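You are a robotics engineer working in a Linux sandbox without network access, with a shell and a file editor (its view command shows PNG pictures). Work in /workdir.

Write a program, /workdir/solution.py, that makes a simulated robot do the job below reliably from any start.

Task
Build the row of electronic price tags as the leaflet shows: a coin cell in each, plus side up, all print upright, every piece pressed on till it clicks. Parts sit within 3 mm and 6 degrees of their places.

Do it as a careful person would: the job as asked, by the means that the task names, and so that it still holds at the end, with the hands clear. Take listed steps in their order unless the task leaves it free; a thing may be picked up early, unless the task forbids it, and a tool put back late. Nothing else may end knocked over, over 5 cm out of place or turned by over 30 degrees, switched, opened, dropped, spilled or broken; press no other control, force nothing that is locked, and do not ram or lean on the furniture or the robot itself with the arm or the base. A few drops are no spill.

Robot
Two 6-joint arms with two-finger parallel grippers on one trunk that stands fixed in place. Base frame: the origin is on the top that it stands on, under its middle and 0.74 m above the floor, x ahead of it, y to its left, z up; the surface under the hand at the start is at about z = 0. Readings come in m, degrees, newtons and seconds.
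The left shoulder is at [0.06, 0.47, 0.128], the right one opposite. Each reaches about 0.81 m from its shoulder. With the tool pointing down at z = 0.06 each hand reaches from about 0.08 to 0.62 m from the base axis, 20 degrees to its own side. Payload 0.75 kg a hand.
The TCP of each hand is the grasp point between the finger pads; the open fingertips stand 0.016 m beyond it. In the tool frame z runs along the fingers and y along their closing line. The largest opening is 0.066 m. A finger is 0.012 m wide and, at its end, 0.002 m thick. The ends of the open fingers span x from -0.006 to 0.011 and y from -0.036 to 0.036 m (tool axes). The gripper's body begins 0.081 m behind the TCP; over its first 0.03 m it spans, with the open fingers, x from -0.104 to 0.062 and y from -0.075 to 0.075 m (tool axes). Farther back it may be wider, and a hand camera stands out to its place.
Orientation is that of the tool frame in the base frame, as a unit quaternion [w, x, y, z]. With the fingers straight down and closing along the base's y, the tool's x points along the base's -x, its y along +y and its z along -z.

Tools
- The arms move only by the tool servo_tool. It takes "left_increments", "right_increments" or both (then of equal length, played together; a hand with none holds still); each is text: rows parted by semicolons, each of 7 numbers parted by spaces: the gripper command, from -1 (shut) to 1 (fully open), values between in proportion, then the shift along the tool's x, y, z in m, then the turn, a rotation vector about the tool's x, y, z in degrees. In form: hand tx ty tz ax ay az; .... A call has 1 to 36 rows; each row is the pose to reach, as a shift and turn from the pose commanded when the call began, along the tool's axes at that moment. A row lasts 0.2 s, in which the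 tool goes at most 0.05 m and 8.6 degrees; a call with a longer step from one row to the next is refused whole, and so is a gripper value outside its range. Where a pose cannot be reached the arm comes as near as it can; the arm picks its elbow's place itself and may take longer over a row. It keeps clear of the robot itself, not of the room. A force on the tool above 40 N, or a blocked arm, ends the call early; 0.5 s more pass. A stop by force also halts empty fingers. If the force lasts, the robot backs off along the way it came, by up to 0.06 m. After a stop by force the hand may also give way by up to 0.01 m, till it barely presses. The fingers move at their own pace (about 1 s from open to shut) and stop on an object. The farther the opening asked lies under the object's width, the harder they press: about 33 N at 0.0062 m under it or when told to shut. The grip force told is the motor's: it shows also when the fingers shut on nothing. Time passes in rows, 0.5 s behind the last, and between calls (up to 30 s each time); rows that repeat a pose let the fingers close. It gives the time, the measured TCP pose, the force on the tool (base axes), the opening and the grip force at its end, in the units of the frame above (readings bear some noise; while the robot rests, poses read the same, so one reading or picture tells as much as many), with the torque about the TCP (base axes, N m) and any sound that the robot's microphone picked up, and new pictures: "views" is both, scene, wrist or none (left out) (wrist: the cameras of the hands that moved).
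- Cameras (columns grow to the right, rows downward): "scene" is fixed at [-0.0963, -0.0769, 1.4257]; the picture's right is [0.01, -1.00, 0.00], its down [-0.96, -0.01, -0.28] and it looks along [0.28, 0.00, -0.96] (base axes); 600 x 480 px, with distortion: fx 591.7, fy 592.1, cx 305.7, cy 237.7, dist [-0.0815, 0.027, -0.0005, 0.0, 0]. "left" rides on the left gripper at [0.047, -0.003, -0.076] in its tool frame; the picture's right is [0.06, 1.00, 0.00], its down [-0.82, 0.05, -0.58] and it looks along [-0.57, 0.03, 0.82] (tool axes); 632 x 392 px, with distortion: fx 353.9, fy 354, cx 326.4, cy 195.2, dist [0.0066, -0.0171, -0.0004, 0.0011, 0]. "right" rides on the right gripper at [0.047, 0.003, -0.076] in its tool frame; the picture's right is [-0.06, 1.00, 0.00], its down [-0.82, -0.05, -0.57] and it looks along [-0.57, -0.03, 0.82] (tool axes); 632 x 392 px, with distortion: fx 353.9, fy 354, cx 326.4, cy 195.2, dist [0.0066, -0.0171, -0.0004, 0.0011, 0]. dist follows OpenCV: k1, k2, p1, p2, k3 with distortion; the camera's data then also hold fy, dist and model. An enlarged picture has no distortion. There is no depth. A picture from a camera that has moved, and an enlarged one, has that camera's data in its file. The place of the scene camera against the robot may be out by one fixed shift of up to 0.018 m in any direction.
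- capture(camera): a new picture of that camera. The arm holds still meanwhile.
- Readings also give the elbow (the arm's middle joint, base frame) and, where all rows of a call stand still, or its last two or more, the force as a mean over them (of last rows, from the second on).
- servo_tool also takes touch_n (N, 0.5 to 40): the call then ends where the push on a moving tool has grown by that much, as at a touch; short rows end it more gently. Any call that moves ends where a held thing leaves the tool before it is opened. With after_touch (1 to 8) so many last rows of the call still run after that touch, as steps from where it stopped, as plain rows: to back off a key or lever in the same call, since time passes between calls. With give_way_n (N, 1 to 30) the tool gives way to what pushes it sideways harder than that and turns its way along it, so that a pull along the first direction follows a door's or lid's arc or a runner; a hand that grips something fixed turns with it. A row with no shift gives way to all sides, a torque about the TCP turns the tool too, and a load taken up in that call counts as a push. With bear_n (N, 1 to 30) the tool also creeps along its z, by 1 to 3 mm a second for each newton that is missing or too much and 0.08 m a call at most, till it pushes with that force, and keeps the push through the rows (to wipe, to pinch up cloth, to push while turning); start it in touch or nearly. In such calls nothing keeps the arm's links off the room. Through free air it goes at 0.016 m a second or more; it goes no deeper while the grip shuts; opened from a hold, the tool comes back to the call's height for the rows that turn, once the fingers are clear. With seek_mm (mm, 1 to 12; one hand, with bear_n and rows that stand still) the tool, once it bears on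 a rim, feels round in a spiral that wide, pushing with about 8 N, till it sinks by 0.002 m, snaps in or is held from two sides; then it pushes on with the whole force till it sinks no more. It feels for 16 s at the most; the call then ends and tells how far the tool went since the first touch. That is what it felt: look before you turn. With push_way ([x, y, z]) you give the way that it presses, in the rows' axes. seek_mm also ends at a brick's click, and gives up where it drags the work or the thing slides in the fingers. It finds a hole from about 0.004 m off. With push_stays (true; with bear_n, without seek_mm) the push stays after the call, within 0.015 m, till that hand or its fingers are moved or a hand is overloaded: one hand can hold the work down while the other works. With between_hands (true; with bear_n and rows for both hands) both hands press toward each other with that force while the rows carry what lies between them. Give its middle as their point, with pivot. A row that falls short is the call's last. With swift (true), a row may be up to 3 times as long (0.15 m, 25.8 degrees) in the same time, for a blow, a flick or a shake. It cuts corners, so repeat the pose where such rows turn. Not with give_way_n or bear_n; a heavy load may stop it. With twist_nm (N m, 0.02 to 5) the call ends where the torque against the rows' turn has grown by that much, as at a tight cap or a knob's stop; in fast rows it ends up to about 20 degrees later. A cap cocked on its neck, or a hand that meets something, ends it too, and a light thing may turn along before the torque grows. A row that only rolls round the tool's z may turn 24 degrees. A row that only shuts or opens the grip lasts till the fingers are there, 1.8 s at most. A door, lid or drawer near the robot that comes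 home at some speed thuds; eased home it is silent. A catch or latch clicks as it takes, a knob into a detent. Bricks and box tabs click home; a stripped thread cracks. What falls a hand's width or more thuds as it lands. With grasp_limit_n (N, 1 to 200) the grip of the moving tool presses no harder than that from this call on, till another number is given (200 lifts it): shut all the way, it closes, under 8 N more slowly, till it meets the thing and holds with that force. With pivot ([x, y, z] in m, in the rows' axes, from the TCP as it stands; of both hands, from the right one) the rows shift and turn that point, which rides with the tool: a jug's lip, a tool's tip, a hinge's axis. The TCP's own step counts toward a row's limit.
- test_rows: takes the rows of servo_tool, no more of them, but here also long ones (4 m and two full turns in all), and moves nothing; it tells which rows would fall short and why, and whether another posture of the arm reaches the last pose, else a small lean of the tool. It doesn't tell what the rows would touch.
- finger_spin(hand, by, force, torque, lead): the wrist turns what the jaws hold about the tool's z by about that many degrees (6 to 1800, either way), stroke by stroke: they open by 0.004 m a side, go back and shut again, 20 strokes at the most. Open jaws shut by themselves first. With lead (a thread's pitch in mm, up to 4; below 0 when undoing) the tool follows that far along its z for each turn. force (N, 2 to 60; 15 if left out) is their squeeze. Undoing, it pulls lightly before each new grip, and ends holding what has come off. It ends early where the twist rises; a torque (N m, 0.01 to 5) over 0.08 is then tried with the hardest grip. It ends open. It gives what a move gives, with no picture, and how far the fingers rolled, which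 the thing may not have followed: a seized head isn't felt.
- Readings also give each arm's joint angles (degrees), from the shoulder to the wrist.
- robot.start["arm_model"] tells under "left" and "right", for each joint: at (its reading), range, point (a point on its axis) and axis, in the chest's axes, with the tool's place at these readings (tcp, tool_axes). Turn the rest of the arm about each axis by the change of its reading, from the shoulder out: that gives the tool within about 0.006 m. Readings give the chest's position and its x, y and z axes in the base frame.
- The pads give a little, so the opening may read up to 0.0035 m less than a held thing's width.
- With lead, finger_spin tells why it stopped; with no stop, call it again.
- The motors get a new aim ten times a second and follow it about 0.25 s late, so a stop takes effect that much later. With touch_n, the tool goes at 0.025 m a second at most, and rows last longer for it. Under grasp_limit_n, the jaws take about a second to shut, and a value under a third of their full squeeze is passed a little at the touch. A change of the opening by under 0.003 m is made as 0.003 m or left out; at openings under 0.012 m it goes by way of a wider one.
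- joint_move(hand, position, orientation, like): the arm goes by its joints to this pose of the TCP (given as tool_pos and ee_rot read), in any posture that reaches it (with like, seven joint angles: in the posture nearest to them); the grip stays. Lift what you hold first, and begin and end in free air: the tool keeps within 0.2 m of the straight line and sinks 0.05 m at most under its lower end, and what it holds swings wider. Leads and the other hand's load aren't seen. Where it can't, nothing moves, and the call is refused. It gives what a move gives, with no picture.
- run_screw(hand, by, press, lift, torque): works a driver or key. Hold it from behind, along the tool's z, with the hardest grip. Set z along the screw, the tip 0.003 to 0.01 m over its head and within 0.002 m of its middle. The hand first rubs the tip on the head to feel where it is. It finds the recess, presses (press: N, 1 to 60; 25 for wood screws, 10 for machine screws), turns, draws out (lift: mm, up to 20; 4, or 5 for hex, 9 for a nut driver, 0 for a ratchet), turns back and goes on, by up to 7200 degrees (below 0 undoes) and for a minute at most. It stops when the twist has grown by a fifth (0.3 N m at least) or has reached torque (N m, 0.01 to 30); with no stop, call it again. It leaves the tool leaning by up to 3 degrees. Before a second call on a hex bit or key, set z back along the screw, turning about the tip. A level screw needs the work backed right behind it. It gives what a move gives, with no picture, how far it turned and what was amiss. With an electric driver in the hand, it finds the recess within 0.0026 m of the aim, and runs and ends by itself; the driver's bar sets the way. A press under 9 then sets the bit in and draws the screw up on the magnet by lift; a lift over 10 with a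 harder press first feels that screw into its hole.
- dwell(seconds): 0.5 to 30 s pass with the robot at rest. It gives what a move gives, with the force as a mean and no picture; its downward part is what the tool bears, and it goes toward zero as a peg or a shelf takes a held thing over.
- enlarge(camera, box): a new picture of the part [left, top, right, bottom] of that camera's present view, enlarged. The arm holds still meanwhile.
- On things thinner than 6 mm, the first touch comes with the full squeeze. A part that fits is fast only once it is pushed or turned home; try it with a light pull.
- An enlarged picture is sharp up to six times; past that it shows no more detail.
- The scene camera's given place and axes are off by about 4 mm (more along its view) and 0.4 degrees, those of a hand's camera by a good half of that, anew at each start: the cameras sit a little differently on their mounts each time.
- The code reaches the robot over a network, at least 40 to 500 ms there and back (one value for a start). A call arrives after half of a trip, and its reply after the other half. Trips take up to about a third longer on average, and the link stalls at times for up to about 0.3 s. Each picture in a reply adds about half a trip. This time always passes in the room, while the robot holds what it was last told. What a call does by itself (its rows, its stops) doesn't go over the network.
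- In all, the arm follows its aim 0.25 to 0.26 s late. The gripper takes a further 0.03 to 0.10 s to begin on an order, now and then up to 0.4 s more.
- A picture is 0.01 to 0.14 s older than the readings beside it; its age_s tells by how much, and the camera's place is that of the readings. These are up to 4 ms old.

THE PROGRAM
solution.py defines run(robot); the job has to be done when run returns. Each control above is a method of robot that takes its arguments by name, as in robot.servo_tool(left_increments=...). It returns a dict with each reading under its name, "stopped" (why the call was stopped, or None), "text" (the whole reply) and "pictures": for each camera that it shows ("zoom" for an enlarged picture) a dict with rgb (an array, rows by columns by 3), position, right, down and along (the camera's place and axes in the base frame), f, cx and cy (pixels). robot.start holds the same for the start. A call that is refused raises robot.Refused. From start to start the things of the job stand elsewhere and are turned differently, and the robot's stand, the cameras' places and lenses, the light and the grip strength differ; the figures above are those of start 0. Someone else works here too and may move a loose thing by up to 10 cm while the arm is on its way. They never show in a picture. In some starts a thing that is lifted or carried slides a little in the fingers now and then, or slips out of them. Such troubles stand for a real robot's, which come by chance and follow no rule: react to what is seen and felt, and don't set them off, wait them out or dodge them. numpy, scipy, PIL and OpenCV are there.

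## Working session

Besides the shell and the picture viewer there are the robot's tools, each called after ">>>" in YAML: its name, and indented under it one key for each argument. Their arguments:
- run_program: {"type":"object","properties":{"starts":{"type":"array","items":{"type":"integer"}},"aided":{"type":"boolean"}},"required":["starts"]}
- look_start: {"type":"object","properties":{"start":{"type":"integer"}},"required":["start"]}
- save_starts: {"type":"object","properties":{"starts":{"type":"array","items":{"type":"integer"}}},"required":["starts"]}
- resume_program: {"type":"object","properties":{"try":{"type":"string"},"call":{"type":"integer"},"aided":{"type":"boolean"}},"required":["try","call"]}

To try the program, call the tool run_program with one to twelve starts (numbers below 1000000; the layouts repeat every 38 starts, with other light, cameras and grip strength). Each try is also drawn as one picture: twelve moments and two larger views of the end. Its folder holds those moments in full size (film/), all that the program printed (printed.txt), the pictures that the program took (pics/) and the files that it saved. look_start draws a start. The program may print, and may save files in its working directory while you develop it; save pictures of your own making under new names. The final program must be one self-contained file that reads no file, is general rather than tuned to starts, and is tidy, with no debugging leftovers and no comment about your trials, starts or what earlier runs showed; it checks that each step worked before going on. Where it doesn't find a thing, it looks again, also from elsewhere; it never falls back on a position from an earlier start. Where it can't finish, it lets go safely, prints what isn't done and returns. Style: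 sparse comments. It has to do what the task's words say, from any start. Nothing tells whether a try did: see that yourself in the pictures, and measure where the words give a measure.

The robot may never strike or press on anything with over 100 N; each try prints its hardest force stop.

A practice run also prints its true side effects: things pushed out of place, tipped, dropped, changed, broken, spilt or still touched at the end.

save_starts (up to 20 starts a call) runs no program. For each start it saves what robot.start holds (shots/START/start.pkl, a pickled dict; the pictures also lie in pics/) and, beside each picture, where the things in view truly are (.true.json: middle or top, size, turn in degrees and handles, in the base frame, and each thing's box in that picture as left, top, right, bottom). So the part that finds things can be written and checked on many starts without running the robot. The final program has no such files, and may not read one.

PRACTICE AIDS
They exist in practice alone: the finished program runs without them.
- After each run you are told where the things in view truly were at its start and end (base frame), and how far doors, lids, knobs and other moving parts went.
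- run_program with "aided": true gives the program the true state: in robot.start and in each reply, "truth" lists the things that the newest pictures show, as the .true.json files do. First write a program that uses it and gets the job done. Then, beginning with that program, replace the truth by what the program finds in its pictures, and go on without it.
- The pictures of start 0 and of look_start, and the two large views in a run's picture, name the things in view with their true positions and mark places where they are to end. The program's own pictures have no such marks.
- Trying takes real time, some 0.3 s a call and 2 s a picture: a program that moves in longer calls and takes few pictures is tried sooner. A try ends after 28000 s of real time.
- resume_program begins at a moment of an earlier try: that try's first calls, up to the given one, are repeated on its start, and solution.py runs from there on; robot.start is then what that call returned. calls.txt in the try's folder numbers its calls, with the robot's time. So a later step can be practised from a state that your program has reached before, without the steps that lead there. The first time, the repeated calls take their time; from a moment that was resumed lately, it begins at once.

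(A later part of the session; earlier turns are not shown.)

```bash
cd /workdir; cat src/g_find.py src/h_eyes.py
```

```text
# ---------------------------------------------------------------- finding things on the table

WOOD_WEIGHT, WOOD_TINT = 280, np.array([0.27, 0.38])


def plan_view(view, tool, height):
    """The picture laid on the map, and how near (0 to 1) each cell is seen."""
    fine = [(axis[:, None] + np.array([-0.25, 0.25]) * MAP_STEP).ravel() for axis in (MAP_X, MAP_Y)]
    Q = apply(inv(tool), grid(*fine, height))
    uv, local = view.project(Q), apply(view.to_camera, Q)
    near = np.clip(1 - norm(local, axis=2) / 0.62, 0, 1) * view.sees(uv) * (local[..., 2] > 0.03)
    image = cv2.resize(view.read(view.sharp, uv), (len(MAP_Y), len(MAP_X)), interpolation=cv2.INTER_AREA)
    return image, np.minimum.reduce([near[i::2, j::2] for i in (0, 1) for j in (0, 1)])


def colour_cast(view, tool):
    """The factors by which the camera falsifies each colour, told from the table's top near the robot."""
    image, near = plan_view(view, tool, 0)
    tint = -np.diff(np.log(image[(near > 0) & (np.abs(MAP_X - 0.22) < 0.14)[:, None] & (np.abs(MAP_Y) < 0.5)] + 8))
    red, blue = np.median(tint[tint.sum(1) >= np.median(tint.sum(1))], axis=0) - WOOD_TINT
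    return np.exp(1.07 * np.array([red, 0, -blue]))


def grounds(image, seen):
    """Where the plan view shows wood, and where the mat's dark grey or the rail's blue."""
    logs = np.log(image + 8)
    tint = -np.diff(logs)
    woody = seen & (norm(tint - WOOD_TINT, axis=2) < 0.2)
    typical = np.median(tint[woody], axis=0) if woody.any() else WOOD_TINT
    along, across = tint @ typical / (typical @ typical), tint @ (typical[::-1] * (1, -1)) / norm(typical)
    level = np.median(logs[woody, 0]) if woody.any() else 5.0
    grey = (norm(tint, axis=2) < 0.3) & (logs[..., 0] < level - 0.3)
    return seen & (abs(along - 1) < 0.42) & (abs(across) < 0.08), seen & (grey | (along < -0.1) & (abs(across) < 0.2))


def templates(group):
    """Top views of a group of (shape, pose) on wood and on the mat."""
    counts = 2 * np.rint(group[0][0].size[:2] / 2 / MAP_STEP + 1.5).astype(int) + 1
    P = grid(*((np.arange(3 * n) - (3 * n - 1) / 2) * MAP_STEP / 3 for n in counts))
    for ground in ("wood", "mat"):
        image = np.tile(np.r_[COLOUR[ground], WOOD_WEIGHT * (ground == "wood")], (P[..., 0].size, 1))
        for shape, T in group:
            height, colour = from_above(shape, apply(inv(T), P.reshape(-1, 3)))
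            image[height > -1] = np.pad(colour[height > -1], ((0, 0), (0, 1)))
        yield cv2.GaussianBlur(np.float32(image.reshape(counts[0], 3, counts[1], 3, 4).mean((1, 3))), (0, 0), 1)


def matches(image, wood, seen, groups, yaws, least):
    """(score, name, pose) where a template fits the plan view, the best first."""
    if seen.sum() < 100:
        return []
    cells = np.argwhere(seen)
    patterns = {name: list(templates(group)) for name, group in groups.items()}
    image = np.dstack([image, WOOD_WEIGHT * wood])
    image = cv2.GaussianBlur(np.where(seen[..., None], image, np.median(image[seen], axis=0)), (0, 0), 0.7)
    image = np.dstack([image, seen]).astype(np.float32)
    found = []
    for yaw in yaws:
        R = rz(yaw)[:2, :2]
        turned = cells @ R
        lo = turned.min(0) - 3
        size = np.int32(turned.max(0) + 4 - lo)
        picture = cv2.warpAffine(image, np.c_[R[::-1, ::-1], (R @ lo)[::-1]], tuple(size[::-1]), flags=cv2.WARP_INVERSE_MAP | 1)
        colours = np.ascontiguousarray(picture[..., :4])
        for name, group in patterns.items():
            h, w = group[0].shape[:2]
            if h > size[0] or w > size[1]:
                continue
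            whole = cv2.blur(picture[..., 4], (w, h))[h // 2:size[0] - h // 2, w // 2:size[1] - w // 2] > 0.8
            for flip in (1,) if name in ("stop", "cell", "stand") else (1, -1):
                score = np.max([cv2.matchTemplate(colours, p[::flip, ::flip].copy(), cv2.TM_CCOEFF_NORMED) for p in group], 0) * whole
                for i, j in np.argwhere((score > least) & (score == cv2.dilate(score, np.ones((9, 9))))):
                    x, y = R @ (lo + (i + h // 2, j + w // 2)) * MAP_STEP + (MAP_X[0], MAP_Y[0])
                    found.append((score[i, j], name, flat(x, y, 0, yaw + np.pi * (flip < 0))))
    return sorted(found, key=first, reverse=True)


def outline(shape, margin):
    corners = shape.corners + np.sign(shape.corners) * margin
    return np.vstack(np.linspace(corners, np.roll(corners, 1, 0), 6, endpoint=False))


def among(kind, T, parts):
    """Whether one of these (kind, pose) is a like part that lies alike."""
    reach, parallel = (0.015, -1) if kind == "cell" else (0.018, 0.9)
    return any(other in family(kind) and norm((T - U)[:2, 3]) < reach and abs(T[:, 0] @ U[:, 0]) > parallel for other, U in parts)


def lookalikes(view, tool, kinds, fallen):
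    """(kind, pose, whether it is near the point fallen) for each place that has a part's colours."""
    image, near = plan_view(view, tool, 0.01)
    seen = near > 0.1
    wood, dark = grounds(image, seen)
    ground = wood | dark | ~seen
    groups = {kind: [(SHAPES[kind], np.eye(4))] for kind in kinds}
    rims = {kind: (outline(SHAPES[kind], -0.3 * SHAPES[kind].size[:2].min()), outline(SHAPES[kind], 0.009)) for kind in kinds}
    for _, kind, T in matches(image, wood, seen, groups, np.arange(12) * 15 * DEG, 0.55 if fallen is None else 0.4):
        anyhow = fallen is not None and norm(T[:2, 3] - fallen[:2]) < 0.11
        inner, outer = (cells_of(apply(T, rim)) for rim in rims[kind])
        if wood[inner].mean() <= 0.35 and (anyhow or ground[inner].mean() <= 0.8 and ground[outer].mean() >= 0.75):
            yield kind, raised(T, 0.01 - 0.8 * SHAPES[kind].size[2]), anyhow


def discs(view, tool, centres):
    """Poses, at some of these centres, where a cell's outline shows best. A leaning cell may mirror any colour."""
    shade = np.log(view.sharp + 8)
    slope = cv2.Sobel(shade, -1, 1, 0) + 1j * cv2.Sobel(shade, -1, 0, 1)
    grain = (slope ** 2).sum(2) / ((np.abs(slope) ** 2).sum(2) + 0.1) * (view.clear > 3)
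    middle, *moved = (view.project(apply(inv(tool), centres + step)) @ (1, 1j) for step in np.vstack([0 * EZ, np.eye(3) * MM]))
    slopes, ring = (np.array(moved) - middle).T, np.array([12 * rz(a)[:, 0] for a in np.arange(24) * 15 * DEG])
    rays = apply(tool, view.mount[:3, 3]) - centres
    turns = np.array([rz(a) @ ry(tilt * DEG) for tilt, n in ((0, 1), (28, 10), (44, 14), (60, 16)) for a in np.arange(n) * 2 * np.pi / n])
    scores = (turns[:, :, 2] @ rays.T > 0.5 * norm(rays, axis=1)) * 1.0
    for R, score in zip(turns, scores):
        rim = slopes @ R @ ring.T
        along, at = np.roll(rim, 6, axis=1), middle[:, None] + rim + (0.5 + 0.5j)
        seen = grain[np.clip(at.imag, 0, len(grain) - 1).astype(int), np.clip(at.real, 0, len(grain.T) - 1).astype(int)]
        score *= -(seen * along.conj() / along).real.mean(1) * (0.7 + 0.3 * R[2, 2])
    for _ in range(12):
        turn, k = np.unravel_index(scores.argmax(), scores.shape)
        if scores[turn, k] > 0.45:
            trace("      disc", centres[k].round(3), round(scores[turn, k], 2), round(tilt_of(turns[turn]) / DEG))
            yield "cell", pose(centres[k], turns[turn]) @ pose(-4.8 * MM * EZ), True
        scores[np.ix_(turns[:, :, 2] @ turns[turn, :, 2] > 0.85, norm(centres - centres[k], axis=1) < 0.012)] = 0


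def detect(view, tool, kinds, seated, fallen, blanks=False):
    """(kind, fit) of loose parts in a view. Round the point fallen they may lie on other things, and tilted.

    With blanks, a disc that shows no plus sign counts as a cell that lies face down.
    """
    found, tried, taken = [], [], []
    guesses = list(lookalikes(view, tool, kinds, fallen))
    if fallen is not None and "cell" in kinds:
        centres = fallen * (1, 1, 0) + grid(*[np.arange(-0.1, 0.1, 1.5 * MM)] * 2, 0.014).reshape(-1, 3)
        P = apply(inv(tool), centres)
        centres = centres[view.sees(view.project(P)) & (norm(P - view.mount[:3, 3], axis=1) < 0.25)]
        for kind, T in seated:
            centres = centres[(np.abs(apply(inv(T), centres)) > SHAPES[kind].size / 2)[:, :2].any(1)]
        guesses[:0] = discs(view, tool, centres) if len(centres) else []
    for kind, T, anyhow in guesses:
        if len(tried) > 30 or any(norm((T[:3, 3] - p)[:2]) < 0.028 for p in taken) or among(kind, T, tried) and not tilt_of(T):
            continue
        tried.append((kind, T))
        G = inv(tool) @ T
        ray = apply(inv(G), view.mount[:3, 3])
        cov = spread(2, 1, 12 if anyhow else 3, 20 if kind == "cell" else 6)
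        cov[:3, :3] += np.outer(ray, ray) * ((0.012 if anyhow else 0.008) / norm(ray)) ** 2
        turns = [flat(0, 0, 0, a) for a in np.linspace(0, 2 * np.pi, {"stop": 1, "cell": 6}.get(kind, 2), endpoint=False)]
        fits = [Fit(view, SHAPES[kind], G @ turn, adjoint(turn).T @ cov @ adjoint(turn)) for turn in turns]
        alike, kind, fit = max(((likeness(view, k, fit.T), k, fit) for k in family(kind) for fit in fits), key=lambda c: c[0] + c[2].quality)
        trace("     try", kind, T[:3, 3].round(3), round(tilt_of(T) / DEG), round(fit.quality, 2), round(alike, 2), fit.count, round(tilt_of(tool @ fit.T) / DEG))
        if among(kind, tool @ fit.T, seated):
            continue
        merit = alike + fit.quality - 0.2 * tilt_of(tool @ fit.T) * (kind == "cell")
        good = {"cell": fit.quality > 0.72 and merit > 1.25, "back": fit.quality > 0.6}.get(kind, fit.quality > 0.8 and alike > 0.75)
        if blanks and kind == "cell" and not good:
            kind, fit = "blank", Fit(view, SHAPES["blank"], G, cov)
            merit, good = 0.25 + fit.quality - 0.5 * tilt_of(tool @ fit.T), fit.quality > 0.75 and fit.count > 70
        if good and fit.count > 25:
            fit.merit, fit.anyhow = merit, anyhow
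            found.append((kind, fit))
            taken += [apply(tool, fit.T[:3, 3])] * (kind not in ("cell", "blank"))
    return [(kind, fit) for kind, fit in found if not any(
        other.merit > fit.merit and norm((other.T - fit.T)[:3, 3]) < 0.02 for _, other in found)]


# ---------------------------------------------------------------- keeping track of the things

TRAVEL = 0.05
PARTS = {"back": 4, "cell": 4, "flag": 1, "stop": 2, **{colour: 1 for colour in FRONTS}}
# Tool poses that show one arm's side of the table: bearing, reach, height, lean, roll.
SURVEY = np.array([(15, 0.34, 0.36, 30, -150), (45, 0.5, 0.36, 40, -150), (75, 0.42, 0.3, 15, -150), (60, 0.34, 0.3, 15, -150),
                   (35, 0.36, 0.3, 0, 0), (45, 0.34, 0.3, 15, 150), (15, 0.42, 0.36, 30, 150)])


def trace(*words):
    pass


class Scene:
    """Moves the arms about and looks."""

    def __init__(self, robot):
        self.robot, self.belief = robot, Belief()
        self.arms = [Arm(robot, hand, self.belief) for hand in ("left", "right")]
        self.room = Room([arm.link.shoulder for arm in self.arms])
        self.rail, self.stand = (Thing(self.belief, kind, np.eye(4), spread(1, 1, 1, 1)) for kind in ("rail", "stand"))
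        self.things, self.lost, self.seated, self.active, self.surveys = [], [], [], None, 0

    def loose(self, kinds):
        return [thing for thing in self.things if thing.kind in kinds and thing.carrier is None]

    def forget(self, thing):
        self.things = [other for other in self.things if other is not thing]

    def travel(self, arm, T):
        low = TRAVEL + 0.02 - arm.pose[2, 3]
        if low > 0.01:
            arm.straight(raised(arm.pose, low))
        arm.follow(self.room.route(arm, arm.link.inverse(raised(T, max(0, TRAVEL + 0.02 - T[2, 3])))))

    def rest(self, arm):
        self.travel(arm, pose(arm.link.shoulder * (1, 1, 0) + (0.22, 0, 0.25), ry(np.pi)))

    def use(self, arm):
        if self.active not in (None, arm):
            self.rest(self.active)
        self.active = arm
        if arm.astray:
            arm.sync(0.03 * (arm.pose[2, 3] < 0.12))

    def expected(self, arm, thing):
        G, H = thing.seen_from(arm)
        return G, H - adjoint(inv(G)) @ self.belief.rows((arm.index[12:], np.eye(6)))

    def news(self, arm, thing, fit):
        """What the fit tells the filter: slopes, residual and noise."""
        G, H = self.expected(arm, thing)
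        # The fingers hide the ends of a short part, whose rounded edges then tell little of depth and tilt.
        doubt = 60 if thing is arm.held and thing.kind in ("flag", "stop") else 4 if thing.face_down else 1
        return H, offset(G, fit.T) + fit.rest, fit.noise + doubt * fit.depth_noise

    def measure(self, arm, view, thing, least):
        """Fits the thing where it is expected, then farther round, and learns from it."""
        G, H = self.expected(arm, thing)
        view.set_mount(arm.mount)
        to_tool, is_rail = inv(arm.pose), thing is self.rail
        others = [(other.shape, to_tool @ other.pose) for other in self.things if other is not thing and (
            other is arm.held or other.near(thing.pose[:3, 3], 0.06) or thing.near(other.pose[:3, 3], 0.04))]
        sure = 0.7 if is_rail else 0.8
        # Along the rail and on a cell's blank side, like edges follow closely, and one is easily taken for the next.
        guesses = [G] + [G @ pose(side * (3.5 * EX if is_rail else 5 * EZ) * MM) for side in (-1, 1) if is_rail or thing.face_down]
        for wider, needed in (spread(0.7 + is_rail, 0.7, 0.7, 0.6), least), (spread(6, 1.5, 1.5, 3), sure):
            fit = max((Fit(view, thing.shape, guess, 2 * self.belief.spread(H), wider, others) for guess in guesses),
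                      key=lambda fit: fit.quality)
            if fit.count < 30:
                trace("   lost", thing.kind, round(fit.quality, 2), fit.count)
                return False
            news = self.news(arm, thing, fit)
            surprise = self.belief.surprise(*news)
            trace("   see", thing.kind, round(fit.quality, 2), fit.count, news[1], round(surprise))
            if fit.quality > max(needed, min(0.55 + 0.01 * surprise, sure)) and (surprise < 25 or self.has_slid(arm, thing, news)):
                self.belief.update(*news)
                if thing.carrier is None and thing.kind in PARTS:
                    thing.recognise(view, fit.T)
                    thing.settle()
                return True
        trace("   lost", thing.kind, round(fit.quality, 2), fit.count)
        return False

    def has_slid(self, arm, thing, news):
        """Allows for a slide in the fingers or on the table, if that explains the news."""
        before, miss = self.belief.P.copy(), news[1]
        slack = 3 * np.diag(miss ** 2) if thing is arm.held else spread(2 * norm(miss[:3]) / MM, 0, 0, 2 * miss[5] / DEG)
        self.belief.loosen(thing.index, slack + spread(1, 0.3, 0.3, 1))
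        if self.belief.surprise(*news) < 20:
            return True
        self.belief.P = before
        return False

    def study(self, arm, view, things, reach, least):
        """Measures those things that are in view and this near; gives the ones found."""
        found = []
        for thing in things:
            P = apply(inv(arm.pose) @ thing.pose, thing.shape.points[::7])
            shown = view.sees(view.project(P)) & (norm(P - arm.mount[:3, 3], axis=1) < reach)
            if shown.mean() > (0.05 if thing is self.rail else 0.4) and self.measure(arm, view, thing, least):
                found.append(thing)
        return found

    def look(self, arm, view=None):
        """Measures what the hand holds and what lies under it."""
        if arm.held:
            self.belief.loosen(arm.held.index, spread(0.3, 0.3, 0.5, 0.2))
            arm.held.centre()
        here = arm.pose[:3, 3]
        things = [thing for thing in self.things if thing.near(here, 0.065)]
        things.sort(key=lambda thing: (thing is not arm.held, thing is self.rail, norm(thing.pose[:3, 3] - here)))
        return self.study(arm, view or arm.view(), things, 0.25, 0.55)

    def lies_inside_row(self, kind, T):
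        """Pieces of the fitted parts can look like a loose one, which would then reach into them."""
        P = apply(inv(self.rail.pose) @ T, grid(*(np.linspace(-0.4, 0.4, 30) * size for size in SHAPES[kind].size[:2])).reshape(-1, 3))
        return bool(self.seated) and (from_above(self.rail.shape, P * (1, 1, 0))[0] - P[:, 2]).max() > 0.0075

    def take_in(self, arm, view, kinds, fallen, blanks=False):
        """Notes the loose parts that a view from high up shows."""
        seated = [(kind, self.rail.pose @ pose(at)) for kind, at in self.seated]
        # An empty holder looks much like a cell.
        seated += [("cell", T @ flat(RING_X * MM, 0)) for kind, T in seated if kind == "back"]
        for kind, fit in sorted(detect(view, arm.pose, kinds, seated, fallen, blanks), key=lambda found: -found[1].merit):
            T = arm.pose @ fit.T
            if self.lies_inside_row(kind, T):
                continue
            twins = [thing for thing in self.loose(family(kind)) if thing.near(T[:3, 3], 0.06)]
            for twin in twins:
                if twin.pose[:3, 0] @ T[:3, 0] < 0:
                    twin.turn_round()
            surprise, thing = min(((self.belief.surprise(*self.news(arm, twin, fit)), twin) for twin in twins), key=first, default=(np.inf, None))
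            if surprise > 30:
                height, tilt = (7, 15) if fit.anyhow or kind == "cell" else (1, 5)
                thing = Thing(self.belief, kind, flat(*T[:2, 3], height * MM, yaw_of(T)), spread(100, height + 1.5, tilt, 30))
                if self.belief.surprise(*self.news(arm, thing, fit)) < 30:
                    self.things.append(thing)
            trace("   found", kind, T[:3, 3].round(3), round(fit.merit, 2), round(surprise, 1), thing in self.things)
            if thing in self.things:
                self.belief.update(*self.news(arm, thing, fit))
                thing.merit += fit.merit - 1
                thing.recognise(view, fit.T)
            for twin in twins + [thing]:
                twin.settle()

    def weed(self):
        """Of loose parts that overlap, keeps the best attested."""
        kept = []
        for thing in sorted(self.loose(PARTS), key=lambda t: -t.merit):
            rivals = [other for other in kept if other.kind != "cell" or thing.kind == "cell"]
            if any(other.near(thing.pose[:3, 3], 0.008) or thing.near(other.pose[:3, 3], 0.008) for other in rivals):
                self.forget(thing)
            else:
                kept.append(thing)

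    def survey(self, kinds):
        """Looks the whole table over, each time from other places."""
        shots, fallen = [], next((thing.pose[:3, 3] for thing in self.lost[::-1] if thing.kind in kinds), None)
        for arm in self.arms[::-1 if self.active is self.arms[1] else 1]:
            self.use(arm)
            arm.grip = 1.0
            for row in SURVEY:
                bearing, reach, height, lean, roll = row + RNG.uniform(-1, 1, 5) * (10, 0.03, 0, 6, 12) * (self.surveys > 0)
                R = rz(-arm.side * bearing * DEG)
                T = pose(arm.link.shoulder * (1, 1, 0) + R @ (reach, 0, height), R @ ry(np.pi - lean * DEG) @ rz(-arm.side * roll * DEG))
                if self.surveys == 0 or self.room.ease(arm, T) > -1:
                    self.travel(arm, T)
                    if all(arm is not shot[0] for shot in shots) and not self.surveys:
                        arm.gains /= colour_cast(arm.view(), arm.pose)
                    shots.append((arm, arm.reply, arm.view()))
                    self.take_in(arm, shots[-1][2], kinds, fallen)
        self.surveys += 1
        self.weed()
        self.map_out(shots)

    def map_out(self, shots):
        """Joins the views to a plan, which shows the rail, the stand and the free room."""
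        present = [(arm, arm.reply) for arm in self.arms]
        best = np.zeros((len(MAP_X), len(MAP_Y)))
        image, wood = np.zeros((*best.shape, 3), np.float32), best > 0
        for arm, reply, view in shots:
            arm.note(reply)
            plan, near = plan_view(view, arm.pose, 0.006)
            nearer = near > best
            image[nearer], wood[nearer], best[nearer] = plan[nearer], grounds(plan, near > 0)[0][nearer], near[nearer]
        posts = [flat(x * MM, 0, STAND_TOP * MM) for x in CELL_X]
        all_mat = np.where(wood[..., None], COLOUR["mat"], image), np.zeros_like(wood)
        for thing, load, plan in (self.rail, [], all_mat), (self.stand, [(SHAPES["cell"], post) for post in posts], (image, wood)):
            group = {thing.kind: [(thing.shape, np.eye(4))] + load}
            for score, _, T in [] if thing in self.things else matches(*plan, best > 0, group, np.arange(0, np.pi, 3 * DEG), 0.4)[:1]:
                trace("   located", thing.kind, T[:3, 3].round(3), round(score, 2))
                thing.reset(raised(T @ HALF_TURN if T[1, 0] > 0 else T, 0.0015), spread(8, 2, 1.5, 2))
                cells = [Thing(self.belief, "cell", post, spread(1, 0.3, 1, 4), thing) for post in posts if thing is self.stand]
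                for cell in cells:
                    cell.hand_over(None, 0)
                    cell.merit = 1.0
                known, self.things, sightings = self.things, self.things + [thing] + cells, 0
                for arm, reply, view in shots:
                    arm.note(reply)
                    sightings += len(self.study(arm, view, [thing], 0.55, 0.7))
                if not sightings:
                    self.things = known
        for arm, reply in present:
            arm.note(reply)
        self.room.learn(wood, self.things)

    def lookouts(self, arm, point):
        """Easy tool poses from which the camera is aimed at the point, each from another side."""
        sides = []
        for distance in (0.17, 0.17, 0.17, 0.26, 0.38, 0.38):
            poses = []
            for yaw, lean in product(np.arange(12) * 30 * DEG, (0, 15, 30)):
                T = pose(R=rz(yaw) @ ry(np.pi + lean * DEG))
                T[:3, 3] = point - apply(T @ arm.mount, EZ * distance)
                likeness_to_last = max((side @ T[:3, 1] for side in sides[-2:]), default=0)
                poses.append((self.room.ease(arm, T) - likeness_to_last + lean / 100 + 0.3 * RNG.random(), T))
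            T = max(poses, key=first)[1]
            if self.room.ease(arm, T) > -2:
                sides.append(T[:3, 1])
                yield T

    def lose(self, arm, thing):
        """Forgets a part that isn't where it was thought to be, and looks for it round there."""
        trace("LOSE", thing.kind, thing.pose[:3, 3].round(3))
        self.forget(thing)
        self.lost.append(thing)
        self.search(arm, family(thing.kind), thing.pose[:3, 3] * (1, 1, 0))

    def search(self, arm, kinds, point, blanks=False):
        known = len(self.loose(kinds))
        for T in [None, *self.lookouts(arm, point)]:
            if T is not None:
                self.travel(arm, T)
                arm.set_gap(OPEN)
            self.take_in(arm, arm.view(), kinds, point, blanks)
            self.weed()
            if len(self.loose(kinds)) > known:
                break
```

```bash
cd /workdir; sed -n 1,330p src/i_job.py
```

```text
# ---------------------------------------------------------------- the job

# Per kind, in mm: the fingertips' height over the part's bottom; the part's height over its seat
# when it rests in the seat's mouth and when it rests on the rim; the seat's play.
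HANDLING = {"back": (6, 1, 3, 0.9), "cell": (1.9, 0, 2.6, 0.75), "flag": (8, 1, 3, 0.9), "stop": (8, 1, 3, 0.9),
            **{colour: (5.3, 1, 2, 0.9) for colour in FRONTS}}
# The leaflet's steps: each part's kind, and its seat along and above the rail in mm.
STEPS = ([("back", x, RAIL_FLOOR) for x in TAG_X],
         [("cell", x + RING_X, RAIL_FLOOR + CELL_SEAT) for x in TAG_X],
         [(kind, x, RAIL_FLOOR + FRONT_SEAT) for kind, x in zip(FRONTS, TAG_X)],
         [("flag", 0, RAIL_FLOOR)],
         [("stop", x, RAIL_FLOOR) for x in STOP_X])
MAX_SETBACKS, MAX_SURVEYS = 24, 5
DRAG = 0.05


class GiveUp(Exception):
    pass


def seat_of(place):
    return flat(place[1] * MM, 0, place[2] * MM)


def leaning(angle):
    """The tool's pose with its fingertips at the origin."""
    return pose(R=ry(np.pi + angle * DEG)) @ pose(-TIP)


def grasps(kind, rough=False):
    """Tool poses in the part's frame, each with its drawback; rough ones only serve to shift a part."""
    long, is_cell = SHAPES[kind].size[0] > 0.05, kind == "cell"
    leans = (0, 10, -10, 20, -20) + (35, -35) * (rough and not is_cell)
    if is_cell:
        turns, shifts = range(0, 180, 30) if rough else (90, 60, 120), (0,)
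    elif long:
        turns, shifts = (0,), (-6, -22, 22) if rough else (-6,)
    else:
        turns, shifts = (0, 90) if rough else (0,), (0,)
    for turn, half, lean, shift in product(turns, (0, np.pi), leans, shifts):
        height = HANDLING[kind][0] + 0.04 * abs(lean)
        G = flat(0, 0, height * MM, half) @ flat(shift * MM, 0, 0, turn * DEG) @ leaning(lean)
        yield G, abs(lean) / (20 if is_cell else 50) + 0.15 * (shift != shifts[0]) + 0.15 * (turn != turns[0])


def slanting_grasps():
    """Grasps for a cell that is to be turned over, with the fingertips' low corners at its middle."""
    return [flat(0, 0, 3.7 * MM, yaw) @ flat(-3.5 * MM, 0) @ leaning(35) for yaw in np.arange(12) * 30 * DEG]


def widths(thing, G):
    """The part's width between the pads in this grasp, and the opening for it."""
    width = thing.shape.size[int(abs(G[1, 1]) > 0.5)]
    return width, width + (0.011 if thing.kind == "cell" else 0.016)


def lowest_tip(arm, G):
    """The lowest corner of the fingertips in the frame of a part that lies at G in the tool frame."""
    return min(apply(inv(G), np.vstack(finger_outlines(arm.gap))), key=lambda p: p[2])


class SeatGuess:
    """Where the seat truly lies, counted from where the camera puts it."""

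    def __init__(self, kind):
        self.mouth, self.rim, self.play = np.array(HANDLING[kind][1:]) * MM
        self.points = RNG.standard_t(4, size=(2000, 3)) * (0.7, 0.45, 0.45) * MM
        self.weights = np.full(len(self.points), 1 / len(self.points))
        self.inside, self.doubt = self.weights, 0.02

    def fits(self, at, slack):
        return special.expit((self.play - np.abs(at[:2] - self.points[:, :2])) / slack).prod(1)

    def best(self):
        nearby = grid(*[np.linspace(-2.5, 2.5, 21) * MM] * 2).reshape(-1, 3)
        return max(nearby, key=lambda at: self.weights @ self.fits(at, 0.3 * MM))[:2]

    def rests_at(self, at):
        """The chance that a part which has come to rest here is in the seat, not on its rim."""
        z = at[2] - self.points[:, 2]
        sunk, on_rim = (np.exp(-0.5 * (np.maximum(d, 0) / (0.5 * MM)) ** 2) + self.doubt for d in (z - self.mouth, self.rim - z))
        fits = self.fits(at, 0.15 * MM)
        self.inside, outside = self.weights * fits * sunk, self.weights * (1 - fits) * on_rim
        total = self.inside.sum() + outside.sum()
        self.inside, self.weights = self.inside / total, (self.inside + outside) / total
        return self.inside.sum()

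    def refused(self):
        self.weights = self.weights - 0.85 * self.inside
        self.weights /= self.weights.sum()
        self.doubt *= 3


class Job(Scene):
    def __init__(self, robot):
        super().__init__(robot)
        self.todo = [list(step) for step in STEPS]
        self.failed, self.doubted, self.target, self.stray_cell = [], [], None, False

    # ---- planning

    def ease(self, arm, T):
        failures = sum(norm(T[:3, 3] - U[:3, 3]) < 0.015 and np.sum(T[:3, :3] * U[:3, :3]) > 2.9 for U in self.failed)
        # Over the rail, the camera sees more of it when it faces the rail's middle.
        blind = self.rail.near(T[:3, 3], 0.01) * np.clip(4 * T[:3, 0] @ (self.rail.pose - T)[:3, 3], 0, 0.5)
        return min(self.room.ease(arm, T), self.room.ease(arm, raised(T, TRAVEL))) - 0.7 * failures - blind

    def hindrance(self, thing, G):
        """Grows with how far the open fingertips would reach into the table or into other things."""
        half = widths(thing, G)[1] / 2
        tips = apply(thing.pose @ G, TIP + grid((-0.005, 0.005), (-half - 0.003, -half, half, half + 0.003)).reshape(-1, 3))
        depth = min(0, thing.pose[2, 3]) - tips[:, 2].min()
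        for other in self.things:
            if other is not thing and other.near(thing.pose[:3, 3], 0.06):
                P = apply(inv(other.pose), tips)
                depth = max(depth, (from_above(other.shape, P * (1, 1, 0))[0] - P[:, 2]).max())
        return np.clip(depth / MM, 0, 3)

    def picks(self, thing, rough=False):
        """(score, arm, grasp) for each way to take the part up."""
        ways = [(G, cost * rough + self.hindrance(thing, G)) for G, cost in grasps(thing.kind, rough)]
        misses = max(0, sum(lost.kind == thing.kind and norm((lost.pose - thing.pose)[:2, 3]) < 0.012 for lost in self.lost) - 1)
        return [(self.ease(arm, thing.pose @ G) - cost - 0.8 * misses, arm, G) for arm in self.arms for G, cost in ways]

    def puts(self, kind, seat):
        return [(self.ease(arm, self.rail.pose @ seat @ G) - 2 * cost, arm, G) for arm in self.arms for G, cost in grasps(kind)]

    def crowding(self, thing):
        """A function that tells how short of bare table the part would be at a spot."""
        bare = self.room.bare.copy()
        for other in self.things:
            if other is not thing:
                paint(bare, other, 0)
        space = ndimage.distance_transform_edt(bare) * MAP_STEP
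        reach = thing.shape.size[0] / 2 - 0.008
        ends = np.array([(-reach, 0, 0), (reach, 0, 0), (0, 0.02, 0), (0, -0.02, 0)])
        return lambda spot: max(0, 0.04 - space[cells_of(apply(spot, ends))].min())

    def drags(self, thing):
        """(score, arm, tool pose in the part's frame, shift) for each way to draw the part to where it can be taken."""
        crowding, rough = self.crowding(thing), list(grasps(thing.kind, rough=True))
        for bearing in np.arange(12) * 30 * DEG:
            shift = thing.pose[:3, :3] @ rz(bearing)[:, 0] * (DRAG, DRAG, 0)
            spot = pose(shift) @ thing.pose
            onward = max(self.ease(arm, spot @ G) - cost for arm in self.arms for G, cost in rough) - 30 * crowding(spot)
            for x, turn, lean in product(np.array([0, -0.22, 0.22]) * thing.shape.size[0], (0, np.pi), (0, 20, -20, 35, -35, 50, -50)):
                height = from_above(thing.shape, np.array([[x, 0, 0]]))[0][0] + 0.005 * np.sin(abs(lean) * DEG)
                G = flat(x, 0, height, bearing + turn) @ leaning(lean)
                for arm in self.arms:
                    ease = min(self.ease(arm, T @ G) for T in (thing.pose, spot))
                    yield ease + onward - abs(lean) / 100 - 10 * abs(x), arm, G, shift

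    def relay(self, thing, picks, puts):
        """(score, arm, grasp, spot): a bare spot to shift the part to, from which one of puts can take it."""
        picks, puts = (sorted(ways, key=first, reverse=True)[:8] for ways in (picks, puts))
        picks, puts = ([way for way in ways if way[0] > ways[0][0] - 0.7] for ways in (picks, puts))
        crowding, spots = self.crowding(thing), []
        for x, y, _ in grid(np.arange(0.06, 0.46, 0.02), np.arange(-0.5, 0.5, 0.02)).reshape(-1, 3):
            spans = [min(norm(way[1].link.shoulder[:2] - (x, y)) for way in ways) for ways in (picks, puts)]
            for yaw in np.arange(6) * np.pi / 6 if 0.22 < min(spans) and max(spans) < 0.62 and np.hypot(x, y) > 0.12 else ():
                cost = 100 * crowding(flat(x, y, 0, yaw)) + 8 * max(0, max(spans) - 0.5) + norm(thing.pose[:2, 3] - (x, y)) / 2
                spots.append((-cost, x, y, yaw))
        best = (-np.inf, None, None, None)
        for merit, x, y, yaw in sorted(spots, reverse=True)[:200]:
            if merit + picks[0][0] + puts[0][0] < best[0] + 0.05:
                break
            for spot in flat(x, y, 0, yaw), flat(x, y, 0, yaw + np.pi):
                there, onward = (max(((score + self.ease(arm, spot @ G), arm, G) for score, arm, G in ways), key=first) for ways in (picks, puts))
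                best = max(best, (merit + there[0] + onward[0], *there[1:], spot), key=first)
        return best

    # ---- handling

    def feel_ground(self, arm, thing, G):
        """Touches what the part lies on with the open fingertips, to learn where they end; True if that is far off."""
        ground = (STAND_PLATE - STAND_TOP) * MM * (thing.pose[2, 3] > 0.008)
        arm.touching = True
        arm.straight(raised(thing.pose @ G, ground - (HANDLING[thing.kind][0] + 1) * MM), step=0.004)
        arm.push(arm.q, -4 * EZ)
        if thing not in self.look(arm):
            return False
        seen, H = thing.seen_from(arm)
        x, y, z = lowest_tip(arm, seen)
        trace("FELT", arm.hand, thing.kind, round((z - ground) / MM, 1), (arm.mount[:3, 3] / MM).round(1))
        if abs(ground - z) > 9 * MM:
            return False
        far_off = abs(ground - z) > 2.5 * MM
        self.belief.loosen(arm.index[14:15], far_off * (ground - z) ** 2)
        self.belief.update(-np.array([[0, 0, 1, y, -x, 0]]) @ H, np.array([ground - z]), (0.5 * MM) ** 2)
        arm.touches += 1
        return far_off

    def has_plain_ground(self, thing):
        """Whether the part lies level on one of the stand's posts, or on the table far from the rail and the stand."""
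        at = thing.pose[:3, 3]
        if self.stand in self.things and self.stand.near(at, 0.03):
            local = apply(inv(self.stand.pose), at) / MM
            return thing.kind == "cell" and min(norm(local - (x, 0, STAND_TOP)) for x in CELL_X) < 4
        return at[2] < 0.008 and tilt_of(thing.pose) < 5 * DEG and not self.rail.near(at, 0.06)

    def approach(self, arm, T, opening):
        self.target = T
        self.use(arm)
        arm.grip = grip_for(opening)
        self.travel(arm, raised(T, TRAVEL))

    def rise(self, arm, T):
        """Leaves what the hand has touched. The rail may be dragged along as the arm's strain eases."""
        if self.rail.near(arm.pose[:3, 3], 0.01):
            self.belief.loosen(self.rail.index, spread(1.5, 0.3, 0.3, 0.5))
        arm.straight(T, step=0.007)
        arm.touching = False

    def confirm(self, arm, thing):
        if thing not in self.look(arm):
            self.lose(arm, thing)
            raise Mishap("a part wasn't where it had been seen")

    def drag(self, arm, thing, G, shift):
        """Draws the part over the table under the shut fingertips, and finds it anew."""
        self.approach(arm, thing.pose @ G, OPEN)
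        self.confirm(arm, thing)
        self.target = thing.pose @ G
        arm.straight(raised(self.target, 0.02), step=0.005, grip=-1.0)
        arm.touching = True
        arm.straight(raised(self.target, -0.004), step=0.004)
        arm.straight(raised(pose(shift) @ self.target, -0.004), step=0.004)
        thing.T = pose(shift) @ thing.T
        self.rise(arm, raised(arm.pose, 0.03))
        self.failed.append(self.target)
        self.lose(arm, thing)

    def pick(self, arm, thing, G):
        kind, (width, opening) = thing.kind, widths(thing, G)
        G = raised(G, min(self.hindrance(thing, G) * MM, 0.2 * thing.shape.size[2]))
        self.approach(arm, thing.pose @ G, opening)
        to_feel = arm.touches < 3 or kind == "cell"
        for step in range(9):
            self.confirm(arm, thing)
            miss = apply(arm.pose, TIP) - apply(thing.pose @ G, TIP)
            turned = norm(offset(arm.pose, thing.pose @ G)[3:])
            trace("pick miss", thing.kind, (miss / MM).round(1), round(turned / DEG))
            if thing.kind != kind or turned > 60 * DEG or self.room.ease(arm, thing.pose @ G) < -5:
                raise Mishap("a part lies otherwise than it seemed")
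            aside, above = norm(miss[:2]), miss[2]
            if abs(above) < (0.04 * thing.shape.size[2] + (0.2 + 0.1 * step) * MM) and aside < 2.2 * MM:
                break
            self.target = thing.pose @ G
            if aside > 0.005 or above > 0.03:
                arm.straight(raised(self.target, TRAVEL if aside > 0.035 else 0.02), step=0.008)
                continue
            if to_feel and self.has_plain_ground(thing):
                for _ in range(3):
                    if not self.feel_ground(arm, thing, G):
                        break
            # The joints' friction is foreseeable only on a way that leads down for some length.
            if arm.touching or above < 0.005:
                arm.straight(raised(thing.pose @ G, 0.01))
            to_feel = arm.touching = False
            arm.straight(thing.pose @ G, step=0.003)
        else:
            raise Mishap("the hand didn't get to its grasp")
        arm.set_gap(0)
        trace("shut", arm.gap)
        if not width - 4 * MM < arm.gap < width + MM:
            arm.set_gap(opening)
            self.lose(arm, thing)
            raise Mishap("a grasp missed")
        thing.hand_over(arm, spread(1.5, 0.5, 1.5, 7 if kind == "cell" else 2))
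        arm.held, arm.held_width, arm.clicks = thing, width, 0
        arm.straight(raised(arm.pose, 0.035))
        self.look(arm)
        trace("held", offset(inv(G), thing.T))

    def release(self, arm):
        arm.set_gap(arm.gap + (0.006 if arm.held_width < 0.03 else 0.012))
        self.rise(arm, raised(arm.pose, 0.02))

    def put_down(self, arm, spot):
        thing, self.target = arm.held, spot @ inv(arm.held.T)
        self.travel(arm, raised(self.target, TRAVEL))
        self.look(arm)
        arm.straight(raised(spot @ inv(thing.T), 0.008), step=0.01)
        arm.touching = True
        arm.straight(raised(spot @ inv(thing.T), -0.0015), step=0.003)
        thing.hand_over(None, spread(0.7, 1, 1.5, 1.5))
        arm.held = None
        self.release(arm)
        self.look(arm)

    def tip_over(self, arm):
        """Turns the held cell past its edge, by leaning the hand far the other way, and lets it tip onto bare table."""
        thing, crowding, G = arm.held, self.crowding(arm.held), raised(leaning(-75), 0.05)
        places = arm.link.shoulder * (1, 1, 0) + grid(np.arange(0.06, 0.28, 0.03), -arm.side * np.arange(-0.06, 0.46, 0.03)).reshape(-1, 3)
        spots = [pose(at, rz(yaw)) for at in places if 0.3 < norm(at - arm.link.shoulder) < 0.5 for yaw in np.arange(24) * 15 * DEG]
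        spot = max(spots, key=lambda spot: self.ease(arm, raised(spot @ G, 0.03))
                   - 50 * sum(crowding(spot @ flat(x, 0)) for x in (0.03, 0, -0.06, -0.12)))
        self.target = raised(spot @ G, 0.03)
        trace("TIP", spot[:3, 3].round(3), round(yaw_of(spot) / DEG), round(self.ease(arm, self.target), 2))
        self.travel(arm, self.target)
        arm.straight(spot @ G)
        thing.hand_over(None, spread(2, 2, 4, 4))
        arm.held = None
        self.release(arm)
        self.travel(arm, raised(spot @ leaning(10), 0.08))
        self.lose(arm, thing)

    def press(self, arm, hardest):
        """Pushes ever harder until there is a click."""
        q = arm.q
        for force in range(15, hardest + 1, 5):
            steady = arm.push(q, -force * self.rail.pose[:3, 2])
            trace("push", force, arm.reply.get(arm.hand + "_mean force"), arm.clicks, offset(arm.link.forward(q), arm.link.forward(arm.q)))
            if arm.clicks > 0 or not steady:
                break
        arm.push(q, -2 * EZ)
        self.belief.loosen(self.rail.index, spread(1.0, 0.2, 0.2, 0.3))
        self.belief.loosen(arm.held.index, spread(0.3, 0.5, 1, 0.2))

    def misfit(self, arm, thing, seat):
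        """Looks, and tells how the part lies against its seat."""
        found = self.look(arm)
        miss = offset(self.rail.pose @ seat, thing.pose)
        trace("  miss", thing.kind, miss, thing in found, self.rail in found, TRUTH(arm, thing, self.rail, seat))
        return miss

    def lose_rail(self):
        self.forget(self.rail)
```

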